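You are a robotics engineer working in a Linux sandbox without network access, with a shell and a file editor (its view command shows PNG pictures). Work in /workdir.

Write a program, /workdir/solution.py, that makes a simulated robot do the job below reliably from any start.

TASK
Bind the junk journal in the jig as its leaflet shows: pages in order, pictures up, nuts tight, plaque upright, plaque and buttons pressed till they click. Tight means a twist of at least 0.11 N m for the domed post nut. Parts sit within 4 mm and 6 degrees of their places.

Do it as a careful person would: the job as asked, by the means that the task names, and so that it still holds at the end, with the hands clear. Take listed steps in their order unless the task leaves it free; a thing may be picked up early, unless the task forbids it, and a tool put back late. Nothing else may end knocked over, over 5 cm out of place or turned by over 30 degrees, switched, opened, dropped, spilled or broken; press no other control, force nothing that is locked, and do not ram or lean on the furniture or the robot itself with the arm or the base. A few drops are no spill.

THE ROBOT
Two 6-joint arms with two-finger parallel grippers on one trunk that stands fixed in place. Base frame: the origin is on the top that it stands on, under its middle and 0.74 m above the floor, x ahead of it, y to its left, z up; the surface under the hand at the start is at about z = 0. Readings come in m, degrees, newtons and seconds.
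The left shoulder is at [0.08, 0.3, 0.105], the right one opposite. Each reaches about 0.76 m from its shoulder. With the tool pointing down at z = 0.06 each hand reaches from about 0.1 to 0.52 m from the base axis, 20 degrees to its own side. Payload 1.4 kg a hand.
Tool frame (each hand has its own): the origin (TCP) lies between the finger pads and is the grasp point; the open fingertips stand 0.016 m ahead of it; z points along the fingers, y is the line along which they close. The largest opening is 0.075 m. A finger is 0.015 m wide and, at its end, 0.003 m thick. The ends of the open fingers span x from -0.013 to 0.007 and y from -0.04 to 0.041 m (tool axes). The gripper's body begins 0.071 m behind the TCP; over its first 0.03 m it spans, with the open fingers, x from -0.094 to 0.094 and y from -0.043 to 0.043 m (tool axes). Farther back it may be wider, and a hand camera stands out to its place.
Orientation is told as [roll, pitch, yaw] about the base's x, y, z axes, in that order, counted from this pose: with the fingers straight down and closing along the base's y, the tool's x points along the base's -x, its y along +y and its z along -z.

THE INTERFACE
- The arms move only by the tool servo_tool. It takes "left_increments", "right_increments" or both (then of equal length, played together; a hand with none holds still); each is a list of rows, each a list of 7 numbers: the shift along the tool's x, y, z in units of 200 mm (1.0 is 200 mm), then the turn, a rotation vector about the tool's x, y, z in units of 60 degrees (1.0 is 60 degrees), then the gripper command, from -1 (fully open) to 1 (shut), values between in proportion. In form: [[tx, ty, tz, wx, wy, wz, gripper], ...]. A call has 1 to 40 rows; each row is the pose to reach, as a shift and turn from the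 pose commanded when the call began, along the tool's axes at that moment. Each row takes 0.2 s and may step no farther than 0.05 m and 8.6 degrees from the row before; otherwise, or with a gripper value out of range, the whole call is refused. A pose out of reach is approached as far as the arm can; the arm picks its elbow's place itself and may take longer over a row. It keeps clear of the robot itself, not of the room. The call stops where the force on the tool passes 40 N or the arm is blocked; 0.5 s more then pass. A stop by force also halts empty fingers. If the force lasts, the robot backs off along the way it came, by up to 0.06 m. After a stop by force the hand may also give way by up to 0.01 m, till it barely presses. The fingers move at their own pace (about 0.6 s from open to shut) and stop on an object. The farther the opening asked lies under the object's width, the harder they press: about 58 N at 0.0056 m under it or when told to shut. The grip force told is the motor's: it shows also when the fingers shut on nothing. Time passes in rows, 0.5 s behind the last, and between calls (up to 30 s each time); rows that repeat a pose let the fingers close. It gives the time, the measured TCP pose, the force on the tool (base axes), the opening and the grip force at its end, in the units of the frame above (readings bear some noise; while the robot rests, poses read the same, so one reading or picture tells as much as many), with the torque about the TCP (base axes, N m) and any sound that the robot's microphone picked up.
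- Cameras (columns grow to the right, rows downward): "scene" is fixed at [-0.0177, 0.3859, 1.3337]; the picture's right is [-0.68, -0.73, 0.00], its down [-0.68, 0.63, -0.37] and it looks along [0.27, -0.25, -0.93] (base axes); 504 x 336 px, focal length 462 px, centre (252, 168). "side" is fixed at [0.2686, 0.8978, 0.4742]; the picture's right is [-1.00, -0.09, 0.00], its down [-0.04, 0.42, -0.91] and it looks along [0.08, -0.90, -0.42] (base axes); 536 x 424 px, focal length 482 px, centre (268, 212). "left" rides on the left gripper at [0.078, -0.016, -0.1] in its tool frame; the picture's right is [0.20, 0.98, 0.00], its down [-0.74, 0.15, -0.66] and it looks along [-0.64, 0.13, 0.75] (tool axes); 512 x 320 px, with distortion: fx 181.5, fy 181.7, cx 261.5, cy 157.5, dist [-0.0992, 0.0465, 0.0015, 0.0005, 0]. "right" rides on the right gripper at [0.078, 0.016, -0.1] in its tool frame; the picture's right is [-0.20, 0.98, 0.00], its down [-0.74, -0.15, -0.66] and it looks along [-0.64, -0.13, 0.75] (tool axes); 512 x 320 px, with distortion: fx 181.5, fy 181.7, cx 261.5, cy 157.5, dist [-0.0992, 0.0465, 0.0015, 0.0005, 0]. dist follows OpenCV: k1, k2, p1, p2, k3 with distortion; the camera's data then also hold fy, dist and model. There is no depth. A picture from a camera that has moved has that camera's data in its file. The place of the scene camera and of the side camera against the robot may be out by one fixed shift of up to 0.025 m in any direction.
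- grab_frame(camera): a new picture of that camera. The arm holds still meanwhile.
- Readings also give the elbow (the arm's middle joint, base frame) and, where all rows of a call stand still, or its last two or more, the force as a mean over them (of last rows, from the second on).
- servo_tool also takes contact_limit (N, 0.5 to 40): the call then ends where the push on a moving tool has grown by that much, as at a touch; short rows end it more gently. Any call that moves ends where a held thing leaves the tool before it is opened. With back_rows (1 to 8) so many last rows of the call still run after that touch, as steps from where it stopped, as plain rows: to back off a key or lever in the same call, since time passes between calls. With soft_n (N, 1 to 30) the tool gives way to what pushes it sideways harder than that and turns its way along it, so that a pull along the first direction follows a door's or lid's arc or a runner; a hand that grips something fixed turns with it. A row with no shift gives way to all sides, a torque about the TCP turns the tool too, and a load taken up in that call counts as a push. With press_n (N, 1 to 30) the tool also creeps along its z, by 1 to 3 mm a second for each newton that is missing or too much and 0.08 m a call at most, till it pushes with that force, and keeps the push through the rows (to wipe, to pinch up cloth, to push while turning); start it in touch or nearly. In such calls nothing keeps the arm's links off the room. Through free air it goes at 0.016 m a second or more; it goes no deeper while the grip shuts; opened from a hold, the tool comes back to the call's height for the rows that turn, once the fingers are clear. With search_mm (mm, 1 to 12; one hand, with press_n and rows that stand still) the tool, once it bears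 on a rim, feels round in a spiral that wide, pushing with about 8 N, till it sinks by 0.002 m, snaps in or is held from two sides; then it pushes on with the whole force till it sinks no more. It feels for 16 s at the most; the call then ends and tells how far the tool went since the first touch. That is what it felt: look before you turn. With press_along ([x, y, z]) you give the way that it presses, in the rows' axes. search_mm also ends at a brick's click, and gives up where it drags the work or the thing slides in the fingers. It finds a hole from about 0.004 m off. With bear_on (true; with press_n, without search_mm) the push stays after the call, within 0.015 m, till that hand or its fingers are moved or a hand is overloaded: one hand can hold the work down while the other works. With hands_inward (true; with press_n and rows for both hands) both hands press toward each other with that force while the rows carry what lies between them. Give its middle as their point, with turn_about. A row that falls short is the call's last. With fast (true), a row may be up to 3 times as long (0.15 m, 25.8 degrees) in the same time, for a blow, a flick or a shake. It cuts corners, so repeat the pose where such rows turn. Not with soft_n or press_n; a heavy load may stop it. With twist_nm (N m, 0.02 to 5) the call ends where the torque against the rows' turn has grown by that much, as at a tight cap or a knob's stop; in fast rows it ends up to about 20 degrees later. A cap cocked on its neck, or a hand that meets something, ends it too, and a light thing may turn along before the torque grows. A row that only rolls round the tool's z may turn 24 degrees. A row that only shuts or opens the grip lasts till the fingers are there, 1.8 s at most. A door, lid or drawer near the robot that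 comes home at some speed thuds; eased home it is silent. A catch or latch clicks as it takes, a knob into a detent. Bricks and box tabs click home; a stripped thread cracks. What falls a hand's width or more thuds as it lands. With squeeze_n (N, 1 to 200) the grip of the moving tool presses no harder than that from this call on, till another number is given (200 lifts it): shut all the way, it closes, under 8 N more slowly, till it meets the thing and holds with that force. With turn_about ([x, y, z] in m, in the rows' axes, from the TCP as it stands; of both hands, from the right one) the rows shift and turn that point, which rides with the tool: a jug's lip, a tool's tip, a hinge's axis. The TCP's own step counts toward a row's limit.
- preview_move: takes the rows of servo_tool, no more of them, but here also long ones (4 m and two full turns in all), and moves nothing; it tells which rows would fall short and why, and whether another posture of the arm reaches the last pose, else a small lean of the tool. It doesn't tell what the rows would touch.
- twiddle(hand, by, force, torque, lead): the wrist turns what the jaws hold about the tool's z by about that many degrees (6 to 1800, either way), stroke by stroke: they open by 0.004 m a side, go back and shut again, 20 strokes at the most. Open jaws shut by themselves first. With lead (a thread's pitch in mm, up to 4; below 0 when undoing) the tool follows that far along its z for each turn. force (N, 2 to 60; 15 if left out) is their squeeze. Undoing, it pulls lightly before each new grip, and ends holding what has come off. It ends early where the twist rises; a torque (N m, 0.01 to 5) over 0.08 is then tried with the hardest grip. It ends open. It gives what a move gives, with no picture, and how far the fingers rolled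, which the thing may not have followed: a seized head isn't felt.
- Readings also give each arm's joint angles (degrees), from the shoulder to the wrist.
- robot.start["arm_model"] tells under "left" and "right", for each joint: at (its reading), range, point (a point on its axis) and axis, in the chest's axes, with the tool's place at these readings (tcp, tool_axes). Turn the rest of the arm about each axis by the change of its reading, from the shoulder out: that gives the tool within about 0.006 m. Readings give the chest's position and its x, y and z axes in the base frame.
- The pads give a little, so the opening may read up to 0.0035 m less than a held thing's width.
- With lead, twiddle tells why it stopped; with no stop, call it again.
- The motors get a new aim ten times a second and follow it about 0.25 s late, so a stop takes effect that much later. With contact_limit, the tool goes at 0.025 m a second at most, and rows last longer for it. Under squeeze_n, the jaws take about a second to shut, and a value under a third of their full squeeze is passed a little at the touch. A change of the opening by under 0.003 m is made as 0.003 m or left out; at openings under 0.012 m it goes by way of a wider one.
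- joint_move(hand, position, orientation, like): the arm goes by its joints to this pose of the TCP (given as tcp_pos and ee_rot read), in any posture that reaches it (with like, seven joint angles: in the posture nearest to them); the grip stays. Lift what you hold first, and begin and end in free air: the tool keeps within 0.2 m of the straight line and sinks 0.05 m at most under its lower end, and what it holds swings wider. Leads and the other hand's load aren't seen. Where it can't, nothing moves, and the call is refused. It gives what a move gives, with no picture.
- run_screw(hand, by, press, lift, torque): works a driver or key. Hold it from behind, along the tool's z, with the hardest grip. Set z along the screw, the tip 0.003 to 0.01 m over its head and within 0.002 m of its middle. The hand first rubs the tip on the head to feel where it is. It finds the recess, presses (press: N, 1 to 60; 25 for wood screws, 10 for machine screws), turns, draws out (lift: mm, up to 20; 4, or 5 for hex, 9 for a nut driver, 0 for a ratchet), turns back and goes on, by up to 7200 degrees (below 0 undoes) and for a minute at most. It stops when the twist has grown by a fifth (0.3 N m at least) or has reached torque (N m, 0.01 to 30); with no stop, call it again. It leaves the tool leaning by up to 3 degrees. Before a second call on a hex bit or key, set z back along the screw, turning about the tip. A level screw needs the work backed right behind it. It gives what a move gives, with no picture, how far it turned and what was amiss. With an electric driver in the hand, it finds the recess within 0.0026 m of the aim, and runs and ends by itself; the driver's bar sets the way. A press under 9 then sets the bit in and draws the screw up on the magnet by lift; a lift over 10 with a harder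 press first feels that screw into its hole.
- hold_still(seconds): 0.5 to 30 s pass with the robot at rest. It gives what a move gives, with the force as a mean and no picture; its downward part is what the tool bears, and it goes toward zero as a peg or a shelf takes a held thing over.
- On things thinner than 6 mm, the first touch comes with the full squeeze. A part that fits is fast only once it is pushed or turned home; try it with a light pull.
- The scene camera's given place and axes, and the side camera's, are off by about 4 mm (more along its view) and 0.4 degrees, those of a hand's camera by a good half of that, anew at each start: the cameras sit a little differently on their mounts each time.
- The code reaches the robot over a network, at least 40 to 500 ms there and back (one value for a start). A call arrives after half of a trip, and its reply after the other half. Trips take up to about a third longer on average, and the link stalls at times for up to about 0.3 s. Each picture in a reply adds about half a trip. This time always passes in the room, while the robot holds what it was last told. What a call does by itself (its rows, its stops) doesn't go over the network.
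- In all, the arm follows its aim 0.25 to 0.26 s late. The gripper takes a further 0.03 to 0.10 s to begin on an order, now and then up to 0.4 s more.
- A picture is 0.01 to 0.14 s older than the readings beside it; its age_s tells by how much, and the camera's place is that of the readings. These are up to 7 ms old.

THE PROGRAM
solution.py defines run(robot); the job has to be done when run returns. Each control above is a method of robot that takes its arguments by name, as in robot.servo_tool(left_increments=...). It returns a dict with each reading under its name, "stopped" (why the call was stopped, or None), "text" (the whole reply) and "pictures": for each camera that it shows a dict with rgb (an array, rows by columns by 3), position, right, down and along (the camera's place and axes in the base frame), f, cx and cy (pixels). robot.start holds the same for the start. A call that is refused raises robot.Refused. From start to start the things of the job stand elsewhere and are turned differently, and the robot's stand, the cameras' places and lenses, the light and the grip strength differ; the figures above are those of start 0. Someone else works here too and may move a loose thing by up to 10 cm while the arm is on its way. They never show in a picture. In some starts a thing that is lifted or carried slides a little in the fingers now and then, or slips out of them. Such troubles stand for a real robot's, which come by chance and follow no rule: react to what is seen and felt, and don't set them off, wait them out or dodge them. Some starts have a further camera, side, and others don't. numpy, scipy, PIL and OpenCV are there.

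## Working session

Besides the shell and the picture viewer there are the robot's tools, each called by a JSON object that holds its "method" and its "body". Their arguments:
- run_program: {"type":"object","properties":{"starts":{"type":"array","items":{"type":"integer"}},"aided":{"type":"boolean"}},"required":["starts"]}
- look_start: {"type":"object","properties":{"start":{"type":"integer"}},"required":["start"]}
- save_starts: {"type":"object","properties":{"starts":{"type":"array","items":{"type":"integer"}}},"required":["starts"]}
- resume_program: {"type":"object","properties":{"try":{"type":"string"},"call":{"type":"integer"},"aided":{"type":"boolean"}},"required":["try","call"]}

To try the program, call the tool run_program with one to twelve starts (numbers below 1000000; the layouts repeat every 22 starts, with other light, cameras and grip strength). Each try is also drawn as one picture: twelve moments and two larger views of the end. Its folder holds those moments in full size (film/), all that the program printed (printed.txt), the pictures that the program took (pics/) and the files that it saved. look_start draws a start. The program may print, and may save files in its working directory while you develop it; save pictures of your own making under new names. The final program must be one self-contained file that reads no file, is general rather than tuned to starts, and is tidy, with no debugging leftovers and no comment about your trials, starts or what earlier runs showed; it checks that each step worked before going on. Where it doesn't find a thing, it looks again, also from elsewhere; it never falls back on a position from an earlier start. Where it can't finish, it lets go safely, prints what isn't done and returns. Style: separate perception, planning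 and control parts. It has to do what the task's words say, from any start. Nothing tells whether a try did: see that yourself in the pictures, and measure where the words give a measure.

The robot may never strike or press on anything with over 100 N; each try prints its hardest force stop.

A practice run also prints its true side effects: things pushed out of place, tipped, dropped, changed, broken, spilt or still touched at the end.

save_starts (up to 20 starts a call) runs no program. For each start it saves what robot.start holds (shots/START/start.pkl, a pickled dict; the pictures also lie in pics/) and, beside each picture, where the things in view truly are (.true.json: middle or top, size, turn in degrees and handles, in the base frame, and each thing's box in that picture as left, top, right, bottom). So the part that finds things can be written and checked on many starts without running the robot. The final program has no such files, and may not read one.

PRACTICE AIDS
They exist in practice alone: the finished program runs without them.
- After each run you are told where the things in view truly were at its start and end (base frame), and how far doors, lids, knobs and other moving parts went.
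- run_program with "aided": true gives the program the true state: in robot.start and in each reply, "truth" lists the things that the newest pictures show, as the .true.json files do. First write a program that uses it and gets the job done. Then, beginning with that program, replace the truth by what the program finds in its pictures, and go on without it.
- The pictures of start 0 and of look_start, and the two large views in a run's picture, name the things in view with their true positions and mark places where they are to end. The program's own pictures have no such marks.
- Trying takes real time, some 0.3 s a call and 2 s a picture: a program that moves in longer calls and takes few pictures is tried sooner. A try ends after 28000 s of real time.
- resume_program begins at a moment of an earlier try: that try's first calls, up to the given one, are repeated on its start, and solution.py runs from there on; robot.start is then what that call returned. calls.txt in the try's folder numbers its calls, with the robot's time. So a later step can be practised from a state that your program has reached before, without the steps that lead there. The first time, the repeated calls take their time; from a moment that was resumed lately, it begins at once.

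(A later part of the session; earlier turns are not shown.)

{"method": "run_program", "body": {"starts": [183,165,166,168,169,170,171,172,173,174,175,205]}}

```text
start 183: the simulator could not run this start; take another

start 165: the program ran to its end; ended at 2176 s after 886 calls; force stops 0; side effects: none; picture: runs/047_start165/film.png
truly, at the start (base frame, m): blue card page middle [0.326, -0.123, 0.098], turned -80.0 degrees; ledger page middle [0.176, -0.15, 0.074], turned -80.0 degrees; red card page middle [0.402, -0.11, 0.11], turned -80.0 degrees; green card page middle [0.276, -0.132, 0.09], turned -80.0 degrees; ledger page middle [0.201, -0.146, 0.078], turned -80.0 degrees; pink card page middle [0.376, -0.114, 0.106], turned -80.0 degrees; ledger page middle [0.226, -0.141, 0.082], turned -80.0 degrees; yellow card page middle [0.301, -0.128, 0.094], turned -80.0 degrees; purple card page middle [0.351, -0.119, 0.102], turned -80.0 degrees; ledger page middle [0.251, -0.137, 0.086], turned -80.0 degrees; front cover middle [0.426, -0.105, 0.117], turned -80.0 degrees; spine strip middle [0.383, 0.381, 0.018], turned -92.0 degrees; brass washer middle [0.42, 0.299, 0.018], turned 88.0 degrees; brass washer middle [0.375, 0.301, 0.018], turned 88.0 degrees; domed post nut middle [0.384, 0.057, 0.009], turned 167.0 degrees; snap button middle [0.131, 0.366, 0.004], turned -175.0 degrees
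truly, at the end (base frame, m): blue card page middle [0.271, 0.142, 0.044], turned -90.0 degrees; ledger page middle [0.27, 0.142, 0.045], turned -90.0 degrees; red card page middle [0.271, 0.142, 0.046], turned -90.0 degrees; green card page middle [0.27, 0.142, 0.047], turned -90.0 degrees; ledger page middle [0.269, 0.142, 0.048], turned -90.0 degrees; pink card page middle [0.27, 0.142, 0.049], turned -90.0 degrees; ledger page middle [0.27, 0.142, 0.05], turned -90.0 degrees; yellow card page middle [0.271, 0.142, 0.051], turned -90.0 degrees; purple card page middle [0.27, 0.142, 0.052], turned -90.0 degrees; ledger page middle [0.271, 0.142, 0.053], turned -90.0 degrees; front cover middle [0.27, 0.14, 0.057], turned -90.0 degrees; spine strip middle [0.27, 0.178, 0.06], turned -90.0 degrees; brass washer middle [0.23, 0.177, 0.063], turned 147.0 degrees; brass washer middle [0.31, 0.179, 0.063], turned 162.0 degrees; domed post nut middle [0.23, 0.178, 0.072], turned 71.0 degrees; snap button middle [0.263, 0.13, 0.062], turned 64.0 degrees
The journal is bound.

start 166: the program ran to its end; ended at 2596 s after 1005 calls; force stops 0; side effects: none; picture: runs/047_start166/film.png
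truly, at the start (base frame, m): blue card page middle [0.344, -0.148, 0.098], turned -90.0 degrees; ledger page middle [0.191, -0.149, 0.074], turned -90.0 degrees; red card page middle [0.421, -0.147, 0.11], turned -90.0 degrees; green card page middle [0.293, -0.148, 0.09], turned -90.0 degrees; ledger page middle [0.217, -0.149, 0.078], turned -90.0 degrees; pink card page middle [0.395, -0.147, 0.106], turned -90.0 degrees; ledger page middle [0.242, -0.149, 0.082], turned -90.0 degrees; yellow card page middle [0.319, -0.148, 0.094], turned -90.0 degrees; purple card page middle [0.37, -0.148, 0.102], turned -90.0 degrees; ledger page middle [0.268, -0.149, 0.086], turned -90.0 degrees; front cover middle [0.445, -0.147, 0.117], turned -90.0 degrees; spine strip middle [0.313, 0.363, 0.018], turned -99.0 degrees; brass washer middle [0.34, 0.278, 0.018], turned 81.0 degrees; brass washer middle [0.296, 0.285, 0.018], turned 81.0 degrees; domed post nut middle [0.449, 0.222, 0.009], turned -147.0 degrees; snap button middle [0.39, 0.118, 0.004], turned -126.0 degrees
truly, at the end (base frame, m): blue card page middle [0.269, 0.092, 0.044], turned -90.0 degrees; ledger page middle [0.269, 0.092, 0.045], turned -90.0 degrees; red card page middle [0.269, 0.092, 0.046], turned -90.0 degrees; green card page middle [0.269, 0.092, 0.047], turned -90.0 degrees; ledger page middle [0.269, 0.092, 0.048], turned -90.0 degrees; pink card page middle [0.27, 0.092, 0.049], turned -90.0 degrees; ledger page middle [0.269, 0.092, 0.05], turned -90.0 degrees; yellow card page middle [0.27, 0.092, 0.051], turned -90.0 degrees; purple card page middle [0.27, 0.092, 0.052], turned -90.0 degrees; ledger page middle [0.27, 0.092, 0.053], turned -90.0 degrees; front cover middle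 [0.27, 0.09, 0.057], turned -90.0 degrees; spine strip middle [0.27, 0.127, 0.06], turned -90.0 degrees; brass washer middle [0.23, 0.128, 0.063], turned 124.0 degrees; brass washer middle [0.31, 0.128, 0.063], turned 123.0 degrees; domed post nut middle [0.309, 0.128, 0.072], turned 157.0 degrees; snap button middle [0.262, 0.08, 0.062], turned -65.0 degrees
again, because the purple sheet doesn't lie flat on the stack
The journal is bound.

start 168: the program ran to its end; ended at 2391 s after 1124 calls; force stops 0; side effects: none; picture: runs/047_start168/film.png
truly, at the start (base frame, m): blue card page middle [0.367, -0.414, 0.098], turned -73.0 degrees; ledger page middle [0.221, -0.459, 0.074], turned -73.0 degrees; red card page middle [0.44, -0.392, 0.11], turned -73.0 degrees; green card page middle [0.319, -0.429, 0.09], turned -73.0 degrees; ledger page middle [0.245, -0.452, 0.078], turned -73.0 degrees; pink card page middle [0.416, -0.399, 0.106], turned -73.0 degrees; ledger page middle [0.27, -0.444, 0.082], turned -73.0 degrees; yellow card page middle [0.343, -0.422, 0.094], turned -73.0 degrees; purple card page middle [0.392, -0.407, 0.102], turned -73.0 degrees; ledger page middle [0.294, -0.437, 0.086], turned -73.0 degrees; front cover middle [0.464, -0.385, 0.117], turned -73.0 degrees; spine strip middle [0.258, 0.094, 0.018], turned -56.0 degrees; brass washer middle [0.336, 0.05, 0.018], turned 124.0 degrees; brass washer middle [0.298, 0.025, 0.018], turned 124.0 degrees; domed post nut middle [0.129, -0.21, 0.009], turned 37.0 degrees; snap button middle [0.456, -0.126, 0.004], turned 120.0 degrees
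truly, at the end (base frame, m): blue card page middle [0.32, -0.157, 0.044], turned -90.0 degrees; ledger page middle [0.319, -0.157, 0.045], turned -90.0 degrees; red card page middle [0.321, -0.157, 0.046], turned -90.0 degrees; green card page middle [0.319, -0.157, 0.047], turned -90.0 degrees; ledger page middle [0.321, -0.157, 0.048], turned -90.0 degrees; pink card page middle [0.319, -0.157, 0.049], turned -90.0 degrees; ledger page middle [0.319, -0.157, 0.05], turned -90.0 degrees; yellow card page middle [0.319, -0.157, 0.051], turned -90.0 degrees; purple card page middle [0.321, -0.157, 0.052], turned -90.0 degrees; ledger page middle [0.32, -0.157, 0.053], turned -91.0 degrees; front cover middle [0.319, -0.159, 0.057], turned -90.0 degrees; spine strip middle [0.32, -0.121, 0.06], turned -91.0 degrees; brass washer middle [0.28, -0.121, 0.063], turned 110.0 degrees; brass washer middle [0.36, -0.122, 0.063], turned 171.0 degrees; domed post nut middle [0.28, -0.122, 0.072], turned 63.0 degrees; snap button middle [0.279, -0.169, 0.062], turned -120.0 degrees
again, because the ledger sheet doesn't go onto the posts
The journal is bound.

start 169: the program ran to its end; ended at 2327 s after 996 calls; force stops 0; side effects: none; picture: runs/047_start169/film.png
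truly, at the start (base frame, m): blue card page middle [0.37, -0.511, 0.098], turned -88.0 degrees; ledger page middle [0.217, -0.515, 0.074], turned -88.0 degrees; red card page middle [0.447, -0.508, 0.11], turned -88.0 degrees; green card page middle [0.319, -0.512, 0.09], turned -88.0 degrees; ledger page middle [0.243, -0.515, 0.078], turned -88.0 degrees; pink card page middle [0.421, -0.509, 0.106], turned -88.0 degrees; ledger page middle [0.268, -0.514, 0.082], turned -88.0 degrees; yellow card page middle [0.345, -0.512, 0.094], turned -88.0 degrees; purple card page middle [0.396, -0.51, 0.102], turned -88.0 degrees; ledger page middle [0.294, -0.513, 0.086], turned -88.0 degrees; front cover middle [0.471, -0.508, 0.117], turned -88.0 degrees; spine strip middle [0.417, -0.059, 0.018], turned -100.0 degrees; brass washer middle [0.442, -0.145, 0.018], turned 80.0 degrees; brass washer middle [0.398, -0.137, 0.018], turned 80.0 degrees; domed post nut middle [0.187, -0.06, 0.009], turned 100.0 degrees; snap button middle [0.108, -0.024, 0.004], turned -147.0 degrees
truly, at the end (base frame, m): blue card page middle [0.32, -0.257, 0.044], turned -90.0 degrees; ledger page middle [0.32, -0.257, 0.045], turned -90.0 degrees; red card page middle [0.32, -0.257, 0.046], turned -90.0 degrees; green card page middle [0.319, -0.257, 0.047], turned -90.0 degrees; ledger page middle [0.32, -0.257, 0.048], turned -90.0 degrees; pink card page middle [0.32, -0.257, 0.049], turned -90.0 degrees; ledger page middle [0.32, -0.257, 0.05], turned -90.0 degrees; yellow card page middle [0.319, -0.257, 0.051], turned -90.0 degrees; purple card page middle [0.32, -0.257, 0.052], turned -90.0 degrees; ledger page middle [0.319, -0.257, 0.053], turned -90.0 degrees; front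 cover middle [0.32, -0.259, 0.057], turned -90.0 degrees; spine strip middle [0.319, -0.221, 0.06], turned -90.0 degrees; brass washer middle [0.361, -0.221, 0.063], turned 154.0 degrees; domed post nut middle [0.36, -0.221, 0.072], turned -112.0 degrees; snap button middle [0.28, -0.269, 0.062], turned 168.0 degrees; domed post nut middle [0.28, -0.221, 0.072], turned 48.0 degrees
again, because the button doesn't go on
The journal is bound.

start 170: the program ran to its end; ended at 2056 s after 852 calls; force stops 0; side effects: none; picture: runs/047_start170/film.png
truly, at the start (base frame, m): blue card page middle [0.332, -0.163, 0.098], turned -108.0 degrees; ledger page middle [0.186, -0.116, 0.074], turned -108.0 degrees; red card page middle [0.404, -0.186, 0.11], turned -108.0 degrees; green card page middle [0.283, -0.147, 0.09], turned -108.0 degrees; ledger page middle [0.21, -0.124, 0.078], turned -108.0 degrees; pink card page middle [0.38, -0.178, 0.106], turned -108.0 degrees; ledger page middle [0.234, -0.132, 0.082], turned -108.0 degrees; yellow card page middle [0.307, -0.155, 0.094], turned -108.0 degrees; purple card page middle [0.356, -0.17, 0.102], turned -108.0 degrees; ledger page middle [0.259, -0.139, 0.086], turned -108.0 degrees; front cover middle [0.428, -0.194, 0.117], turned -108.0 degrees; spine strip middle [0.41, 0.275, 0.018], turned -90.0 degrees; brass washer middle [0.45, 0.195, 0.018], turned 90.0 degrees; brass washer middle [0.405, 0.195, 0.018], turned 90.0 degrees; domed post nut middle [0.307, 0.196, 0.017], turned 146.0 degrees; snap button middle [0.206, 0.026, 0.004], turned 23.0 degrees
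truly, at the end (base frame, m): blue card page middle [0.319, 0.042, 0.044], turned -90.0 degrees; ledger page middle [0.319, 0.042, 0.045], turned -90.0 degrees; red card page middle [0.32, 0.042, 0.046], turned -90.0 degrees; green card page middle [0.319, 0.042, 0.047], turned -90.0 degrees; ledger page middle [0.319, 0.042, 0.048], turned -90.0 degrees; pink card page middle [0.319, 0.042, 0.049], turned -90.0 degrees; ledger page middle [0.319, 0.042, 0.05], turned -90.0 degrees; yellow card page middle [0.319, 0.042, 0.051], turned -90.0 degrees; purple card page middle [0.319, 0.042, 0.052], turned -90.0 degrees; ledger page middle [0.32, 0.042, 0.053], turned -90.0 degrees; front cover middle [0.32, 0.04, 0.057], turned -90.0 degrees; spine strip middle [0.32, 0.078, 0.06], turned -90.0 degrees; brass washer middle [0.279, 0.078, 0.063], turned 134.0 degrees; brass washer middle [0.36, 0.078, 0.063], turned 37.0 degrees; domed post nut middle [0.279, 0.078, 0.072], turned -177.0 degrees; snap button middle [0.312, 0.03, 0.062], turned -111.0 degrees
The journal is bound.

start 171: the program ran to its end; ended at 2113 s after 878 calls; force stops 0; side effects: none; picture: runs/047_start171/film.png
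truly, at the start (base frame, m): blue card page middle [0.321, -0.144, 0.098], turned -93.0 degrees; ledger page middle [0.168, -0.137, 0.074], turned -93.0 degrees; red card page middle [0.398, -0.147, 0.11], turned -93.0 degrees; green card page middle [0.27, -0.141, 0.09], turned -93.0 degrees; ledger page middle [0.194, -0.138, 0.078], turned -93.0 degrees; pink card page middle [0.372, -0.146, 0.106], turned -93.0 degrees; ledger page middle [0.219, -0.139, 0.082], turned -93.0 degrees; yellow card page middle [0.296, -0.143, 0.094], turned -93.0 degrees; purple card page middle [0.347, -0.145, 0.102], turned -93.0 degrees; ledger page middle [0.245, -0.14, 0.086], turned -93.0 degrees; front cover middle [0.422, -0.148, 0.117], turned -93.0 degrees; spine strip middle [0.364, 0.353, 0.018], turned -91.0 degrees; brass washer middle [0.403, 0.272, 0.018], turned 89.0 degrees; brass washer middle [0.358, 0.273, 0.018], turned 89.0 degrees; domed post nut middle [0.186, 0.319, 0.01], turned 89.0 degrees; snap button middle [0.187, 0.097, 0.004], turned 136.0 degrees
truly, at the end (base frame, m): blue card page middle [0.319, 0.143, 0.044], turned -90.0 degrees; ledger page middle [0.319, 0.142, 0.045], turned -89.0 degrees; green card page middle [0.319, 0.142, 0.047], turned -89.0 degrees; ledger page middle [0.319, 0.142, 0.048], turned -89.0 degrees; ledger page middle [0.319, 0.142, 0.05], turned -89.0 degrees; yellow card page middle [0.319, 0.142, 0.051], turned -89.0 degrees; purple card page middle [0.319, 0.142, 0.052], turned -89.0 degrees; ledger page middle [0.319, 0.142, 0.053], turned -89.0 degrees; front cover middle [0.32, 0.14, 0.057], turned -89.0 degrees; spine strip middle [0.319, 0.178, 0.06], turned -89.0 degrees; brass washer middle [0.279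, 0.178, 0.063], turned 148.0 degrees; brass washer middle [0.359, 0.178, 0.063], turned 162.0 degrees; domed post nut middle [0.279, 0.178, 0.072], turned -32.0 degrees; snap button middle [0.312, 0.13, 0.062], turned -103.0 degrees; domed post nut middle [0.359, 0.178, 0.072], turned -11.0 degrees; snap button middle [0.28, 0.13, 0.062], turned 55.0 degrees
The journal is bound.

start 172: the program ran to its end; ended at 2277 s after 896 calls; force stops 0; side effects: none; picture: runs/047_start172/film.png
truly, at the start (base frame, m): blue card page middle [0.326, -0.1, 0.098], turned -87.0 degrees; ledger page middle [0.173, -0.109, 0.074], turned -87.0 degrees; red card page middle [0.402, -0.096, 0.11], turned -87.0 degrees; green card page middle [0.275, -0.103, 0.09], turned -87.0 degrees; ledger page middle [0.199, -0.108, 0.078], turned -87.0 degrees; pink card page middle [0.377, -0.097, 0.106], turned -87.0 degrees; ledger page middle [0.224, -0.106, 0.082], turned -87.0 degrees; yellow card page middle [0.301, -0.102, 0.094], turned -87.0 degrees; purple card page middle [0.352, -0.099, 0.102], turned -87.0 degrees; ledger page middle [0.25, -0.105, 0.086], turned -87.0 degrees; front cover middle [0.427, -0.095, 0.117], turned -87.0 degrees; spine strip middle [0.377, 0.342, 0.018], turned -93.0 degrees; brass washer middle [0.413, 0.26, 0.018], turned 87.0 degrees; brass washer middle [0.368, 0.263, 0.018], turned 87.0 degrees; domed post nut middle [0.423, 0.051, 0.009], turned 43.0 degrees; snap button middle [0.405, 0.0, 0.004], turned -12.0 degrees
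truly, at the end (base frame, m): blue card page middle [0.319, 0.143, 0.044], turned -90.0 degrees; ledger page middle [0.319, 0.143, 0.045], turned -90.0 degrees; red card page middle [0.319, 0.143, 0.046], turned -90.0 degrees; green card page middle [0.319, 0.143, 0.047], turned -90.0 degrees; ledger page middle [0.318, 0.143, 0.048], turned -91.0 degrees; pink card page middle [0.318, 0.143, 0.049], turned -90.0 degrees; ledger page middle [0.32, 0.143, 0.05], turned -90.0 degrees; yellow card page middle [0.318, 0.143, 0.051], turned -90.0 degrees; purple card page middle [0.318, 0.143, 0.052], turned -90.0 degrees; ledger page middle [0.318, 0.143, 0.053], turned -90.0 degrees; front cover middle [0.32, 0.141, 0.057], turned -90.0 degrees; spine strip middle [0.32, 0.179, 0.06], turned -90.0 degrees; brass washer middle [0.28, 0.178, 0.063], turned 145.0 degrees; brass washer middle [0.359, 0.178, 0.063], turned 157.0 degrees; domed post nut middle [0.36, 0.178, 0.072], turned -106.0 degrees; snap button middle [0.28, 0.131, 0.062], turned -87.0 degrees
The journal is bound.

start 173: the program ran to its end; ended at 2316 s after 867 calls; force stops 0; side effects: none; picture: runs/047_start173/film.png
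truly, at the start (base frame, m): blue card page middle [0.33, -0.171, 0.098], turned -94.0 degrees; ledger page middle [0.177, -0.159, 0.074], turned -94.0 degrees; red card page middle [0.406, -0.176, 0.11], turned -94.0 degrees; green card page middle [0.279, -0.167, 0.09], turned -94.0 degrees; ledger page middle [0.203, -0.161, 0.078], turned -94.0 degrees; pink card page middle [0.381, -0.174, 0.106], turned -94.0 degrees; ledger page middle [0.228, -0.163, 0.082], turned -94.0 degrees; yellow card page middle [0.305, -0.169, 0.094], turned -94.0 degrees; purple card page middle [0.355, -0.172, 0.102], turned -94.0 degrees; ledger page middle [0.254, -0.165, 0.086], turned -94.0 degrees; front cover middle [0.431, -0.178, 0.117], turned -94.0 degrees; spine strip middle [0.441, 0.239, 0.018], turned -91.0 degrees; brass washer middle [0.48, 0.159, 0.018], turned 89.0 degrees; brass washer middle [0.435, 0.16, 0.018], turned 89.0 degrees; domed post nut middle [0.466, 0.024, 0.009], turned 160.0 degrees; snap button middle [0.156, 0.06, 0.004], turned -18.0 degrees
truly, at the end (base frame, m): blue card page middle [0.319, 0.042, 0.044], turned -90.0 degrees; ledger page middle [0.319, 0.043, 0.045], turned -90.0 degrees; red card page middle [0.319, 0.043, 0.046], turned -90.0 degrees; green card page middle [0.319, 0.043, 0.047], turned -90.0 degrees; ledger page middle [0.32, 0.043, 0.048], turned -90.0 degrees; pink card page middle [0.319, 0.043, 0.049], turned -90.0 degrees; ledger page middle [0.319, 0.043, 0.05], turned -90.0 degrees; yellow card page middle [0.319, 0.043, 0.051], turned -90.0 degrees; purple card page middle [0.319, 0.043, 0.052], turned -90.0 degrees; ledger page middle [0.319, 0.043, 0.053], turned -90.0 degrees; front cover middle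 [0.32, 0.04, 0.057], turned -90.0 degrees; spine strip middle [0.319, 0.078, 0.06], turned -90.0 degrees; brass washer middle [0.279, 0.079, 0.063], turned -23.0 degrees; brass washer middle [0.359, 0.078, 0.063], turned 76.0 degrees; domed post nut middle [0.359, 0.078, 0.072], turned -63.0 degrees; snap button middle [0.312, 0.031, 0.062], turned -78.0 degrees
The journal is bound.

start 174: the program ran to its end; ended at 2547 s after 987 calls; force stops 0; side effects: none; picture: runs/047_start174/film.png
truly, at the start (base frame, m): blue card page middle [0.343, -0.153, 0.098], turned -75.0 degrees; ledger page middle [0.195, -0.193, 0.074], turned -75.0 degrees; red card page middle [0.417, -0.132, 0.11], turned -75.0 degrees; green card page middle [0.294, -0.166, 0.09], turned -75.0 degrees; ledger page middle [0.22, -0.187, 0.078], turned -75.0 degrees; pink card page middle [0.392, -0.139, 0.106], turned -75.0 degrees; ledger page middle [0.244, -0.18, 0.082], turned -75.0 degrees; yellow card page middle [0.318, -0.159, 0.094], turned -75.0 degrees; purple card page middle [0.367, -0.146, 0.102], turned -75.0 degrees; ledger page middle [0.269, -0.173, 0.086], turned -75.0 degrees; front cover middle [0.44, -0.126, 0.117], turned -75.0 degrees; spine strip middle [0.35, 0.303, 0.018], turned -96.0 degrees; brass washer middle [0.382, 0.219, 0.018], turned 84.0 degrees; brass washer middle [0.338, 0.224, 0.018], turned 84.0 degrees; domed post nut middle [0.196, -0.018, 0.009], turned -132.0 degrees; snap button middle [0.349, 0.38, 0.004], turned -2.0 degrees
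truly, at the end (base frame, m): blue card page middle [0.27, 0.093, 0.044], turned -90.0 degrees; ledger page middle [0.27, 0.093, 0.045], turned -90.0 degrees; red card page middle [0.27, 0.093, 0.046], turned -90.0 degrees; green card page middle [0.27, 0.093, 0.047], turned -90.0 degrees; ledger page middle [0.27, 0.093, 0.048], turned -90.0 degrees; pink card page middle [0.27, 0.093, 0.049], turned -90.0 degrees; ledger page middle [0.27, 0.093, 0.05], turned -90.0 degrees; yellow card page middle [0.27, 0.093, 0.051], turned -90.0 degrees; purple card page middle [0.27, 0.093, 0.052], turned -90.0 degrees; ledger page middle [0.27, 0.093, 0.053], turned -90.0 degrees; front cover middle [0.27, 0.091, 0.057], turned -90.0 degrees; spine strip middle [0.271, 0.129, 0.06], turned -90.0 degrees; brass washer middle [0.231, 0.129, 0.063], turned 128.0 degrees; brass washer middle [0.31, 0.128, 0.063], turned 148.0 degrees; domed post nut middle [0.23, 0.128, 0.072], turned -94.0 degrees; snap button middle [0.262, 0.081, 0.062], turned 42.0 degrees
again, because the button doesn't go on
The journal is bound.

start 175: the program ran to its end; ended at 2618 s after 1004 calls; force stops 0; side effects: none; picture: runs/047_start175/film.png
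truly, at the start (base frame, m): blue card page middle [0.292, -0.133, 0.098], turned -83.0 degrees; ledger page middle [0.14, -0.151, 0.074], turned -83.0 degrees; red card page middle [0.368, -0.124, 0.11], turned -83.0 degrees; green card page middle [0.241, -0.139, 0.09], turned -83.0 degrees; ledger page middle [0.165, -0.148, 0.078], turned -83.0 degrees; pink card page middle [0.342, -0.127, 0.106], turned -83.0 degrees; ledger page middle [0.19, -0.145, 0.082], turned -83.0 degrees; yellow card page middle [0.266, -0.136, 0.094], turned -83.0 degrees; purple card page middle [0.317, -0.13, 0.102], turned -83.0 degrees; ledger page middle [0.216, -0.142, 0.086], turned -83.0 degrees; front cover middle [0.392, -0.121, 0.117], turned -83.0 degrees; spine strip middle [0.342, 0.411, 0.018], turned -87.0 degrees; brass washer middle [0.386, 0.333, 0.018], turned 93.0 degrees; brass washer middle [0.341, 0.331, 0.018], turned 93.0 degrees; domed post nut middle [0.227, 0.221, 0.009], turned -5.0 degrees; snap button middle [0.475, 0.324, 0.004], turned 4.0 degrees
truly, at the end (base frame, m): blue card page middle [0.32, 0.143, 0.044], turned -90.0 degrees; ledger page middle [0.319, 0.143, 0.045], turned -90.0 degrees; red card page middle [0.319, 0.143, 0.046], turned -90.0 degrees; green card page middle [0.32, 0.143, 0.047], turned -90.0 degrees; ledger page middle [0.319, 0.143, 0.048], turned -90.0 degrees; pink card page middle [0.319, 0.143, 0.049], turned -90.0 degrees; ledger page middle [0.319, 0.143, 0.05], turned -90.0 degrees; yellow card page middle [0.32, 0.143, 0.051], turned -90.0 degrees; purple card page middle [0.319, 0.143, 0.052], turned -90.0 degrees; ledger page middle [0.319, 0.143, 0.053], turned -90.0 degrees; front cover middle [0.321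, 0.141, 0.057], turned -90.0 degrees; spine strip middle [0.32, 0.179, 0.06], turned -90.0 degrees; brass washer middle [0.28, 0.179, 0.063], turned 152.0 degrees; brass washer middle [0.36, 0.179, 0.063], turned 178.0 degrees; domed post nut middle [0.36, 0.179, 0.072], turned 132.0 degrees; snap button middle [0.281, 0.131, 0.062], turned 64.0 degrees
again, because the yellow sheet doesn't go onto the posts
The journal is bound.

start 205: the program ran to its end; ended at 2096 s after 870 calls; force stops 0; side effects: none; picture: runs/047_start205/film.png
truly, at the start (base frame, m): blue card page middle [0.343, -0.487, 0.098], turned -80.0 degrees; ledger page middle [0.192, -0.514, 0.074], turned -80.0 degrees; red card page middle [0.419, -0.474, 0.11], turned -80.0 degrees; green card page middle [0.293, -0.496, 0.09], turned -80.0 degrees; ledger page middle [0.218, -0.509, 0.078], turned -80.0 degrees; pink card page middle [0.393, -0.478, 0.106], turned -80.0 degrees; ledger page middle [0.243, -0.505, 0.082], turned -80.0 degrees; yellow card page middle [0.318, -0.492, 0.094], turned -80.0 degrees; purple card page middle [0.368, -0.483, 0.102], turned -80.0 degrees; ledger page middle [0.268, -0.5, 0.086], turned -80.0 degrees; front cover middle [0.443, -0.47, 0.117], turned -80.0 degrees; spine strip middle [0.397, -0.051, 0.018], turned -96.0 degrees; brass washer middle [0.429, -0.135, 0.018], turned 84.0 degrees; brass washer middle [0.384, -0.13, 0.018], turned 84.0 degrees; domed post nut middle [0.464, -0.345, 0.009], turned -11.0 degrees; snap button middle [0.177, -0.286, 0.004], turned -16.0 degrees
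truly, at the end (base frame, m): blue card page middle [0.32, -0.258, 0.044], turned -90.0 degrees; ledger page middle [0.321, -0.258, 0.045], turned -90.0 degrees; red card page middle [0.32, -0.258, 0.046], turned -90.0 degrees; green card page middle [0.32, -0.258, 0.047], turned -90.0 degrees; ledger page middle [0.32, -0.258, 0.048], turned -90.0 degrees; pink card page middle [0.32, -0.258, 0.049], turned -90.0 degrees; ledger page middle [0.321, -0.258, 0.05], turned -90.0 degrees; yellow card page middle [0.32, -0.258, 0.051], turned -90.0 degrees; purple card page middle [0.319, -0.258, 0.052], turned -90.0 degrees; ledger page middle [0.319, -0.258, 0.053], turned -90.0 degrees; front cover middle [0.32, -0.26, 0.057], turned -90.0 degrees; spine strip middle [0.32, -0.222, 0.06], turned -90.0 degrees; brass washer middle [0.28, -0.222, 0.063], turned 171.0 degrees; brass washer middle [0.361, -0.222, 0.063], turned 169.0 degrees; domed post nut middle [0.28, -0.221, 0.072], turned 50.0 degrees; snap button middle [0.28, -0.27, 0.062], turned 44.0 degrees
The journal is bound.
```

```bash
cd /workdir; python t90.py 047
```

```text
165 plaque (match, deg, mm): [(0.37, 0.0, 0.5), (0.37, -0.3, 0.8)] | (post, pecks or strokes) [(0, 1), (1, 7), (0, 20), (1, 26)]
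166 plaque (match, deg, mm): [(0.38, 0.0, 0.8), (0.35, -0.1, 0.6)] | (post, pecks or strokes) [(0, 7), (1, 10), (0, 26), (1, 12), (1, 34)]
168 plaque (match, deg, mm): [(0.36, -0.6, 0.4), (0.32, -0.7, 3.1)] | (post, pecks or strokes) [(0, 1), (1, 2), (0, 23), (1, 22)]
169 plaque (match, deg, mm): [(0.44, 0.0, 0.2), (0.36, -1.1, 0.5)] | (post, pecks or strokes) [(0, 1), (1, 1), (0, 22), (1, 23)]
170 plaque (match, deg, mm): [(0.34, 0.3, 0.3), (0.32, 0.2, 0.5)] | (post, pecks or strokes) [(0, 1), (1, 1), (0, 23), (1, 22)]
171 plaque (match, deg, mm): [(0.38, -0.1, 0.4), (0.33, 0.4, 0.1)] | (post, pecks or strokes) [(0, 3), (1, 3), (0, 29), (1, 20)]
172 plaque (match, deg, mm): [(0.39, 0.7, 0.4), (0.37, 0.2, 1.1)] | (post, pecks or strokes) [(0, 1), (1, 12), (1, 16), (1, 17), (0, 27), (1, 27)]
173 plaque (match, deg, mm): [(0.33, 0.7, 0.4), (0.31, 0.0, 0.1)] | (post, pecks or strokes) [(0, 1), (1, 1), (0, 22), (1, 12), (1, 21)]
174 plaque (match, deg, mm): [(0.43, 0.7, 3.8), (0.34, 0.3, 0.5)] | (post, pecks or strokes) [(0, 1), (1, 1), (0, 24), (1, 25)]
175 plaque (match, deg, mm): [(0.36, -0.8, 0.3), (0.31, 0.1, 0.2)] | (post, pecks or strokes) [(0, 1), (1, 12), (0, 20), (1, 28)]
205 plaque (match, deg, mm): [(0.37, -0.8, 0.8), (0.35, -0.5, 0.5)] | (post, pecks or strokes) [(0, 1), (1, 1), (0, 20), (1, 20)]
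```

View /workdir/v/a.png

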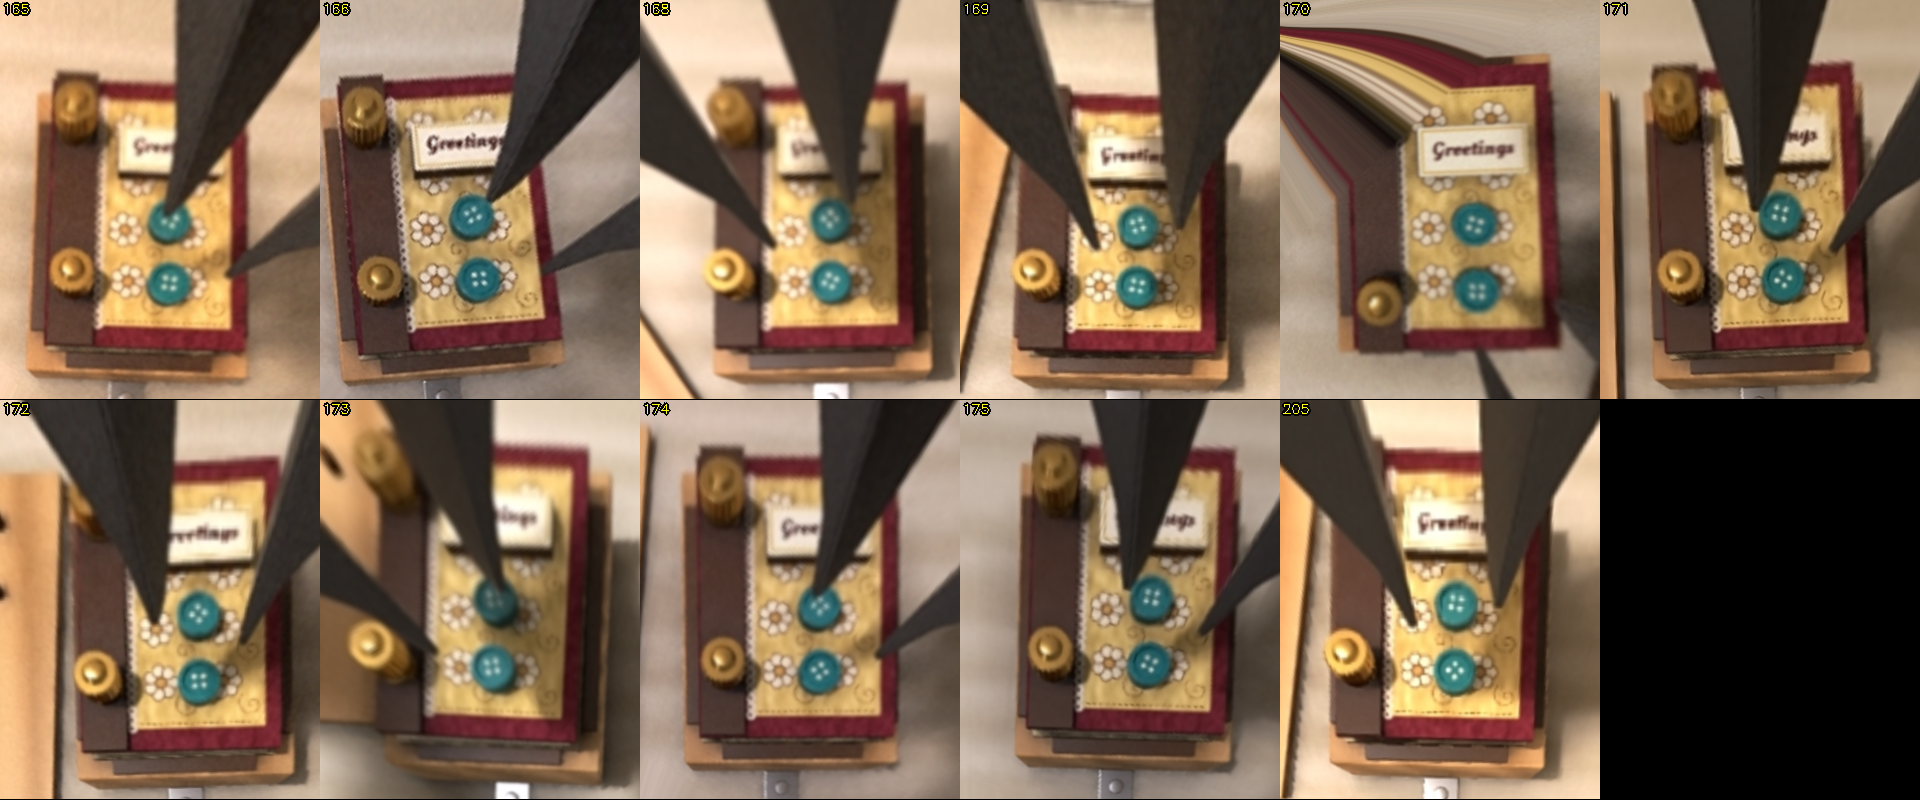

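View /workdir/v/b.png

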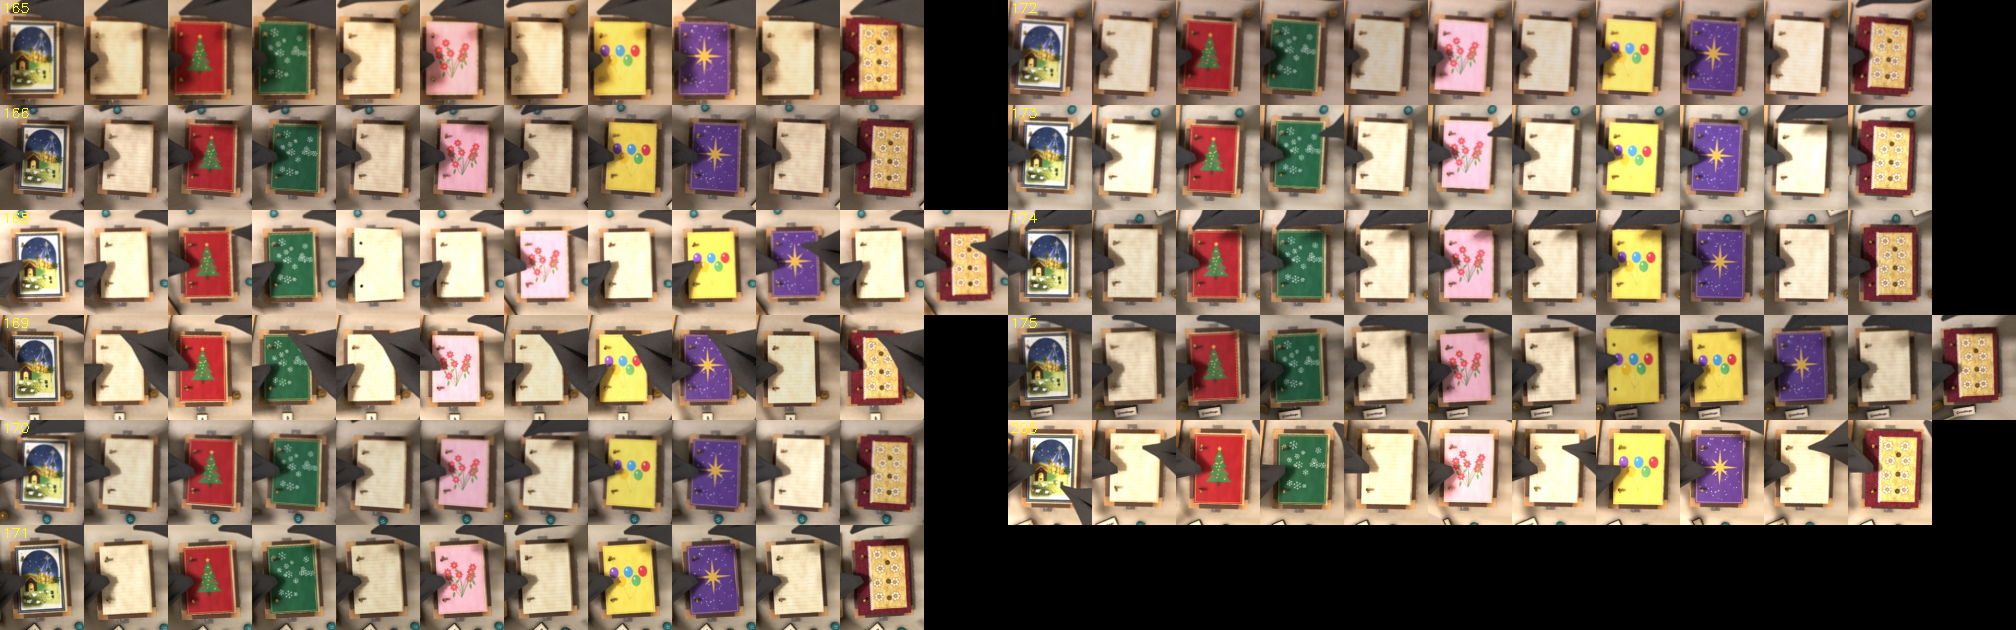

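View /workdir/v/c.png

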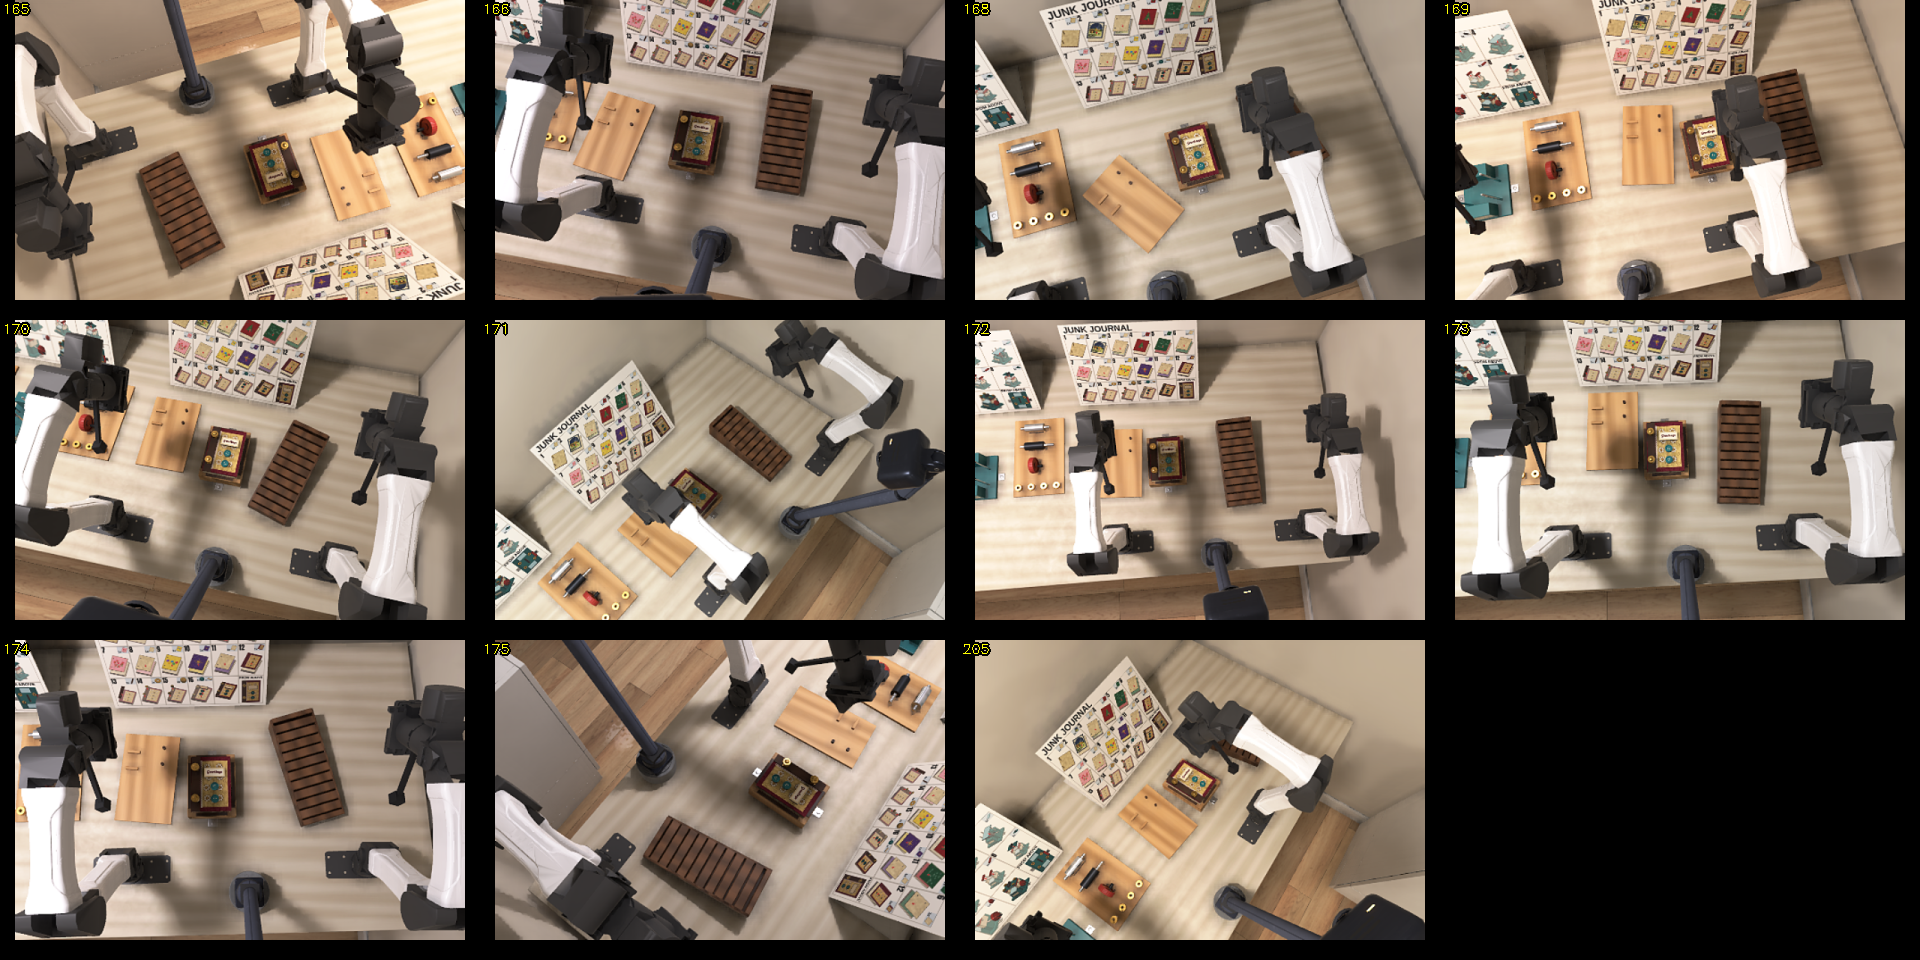

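{"method": "save_starts", "body": {"starts": [161,183]}}

```text
start 161: the simulator could not run this start; take another
start 183: the simulator could not run this start; take another
```

```bash
cd /workdir && cmp solution.py /tmp/solution_046.py && echo same && python -m py_compile solution.py && echo compiles && wc -l solution.py && grep -nE "open\(|pickle|np\.load|imread|truth|imwrite" solution.py | head
```

```text
same
compiles
3088 solution.py
```

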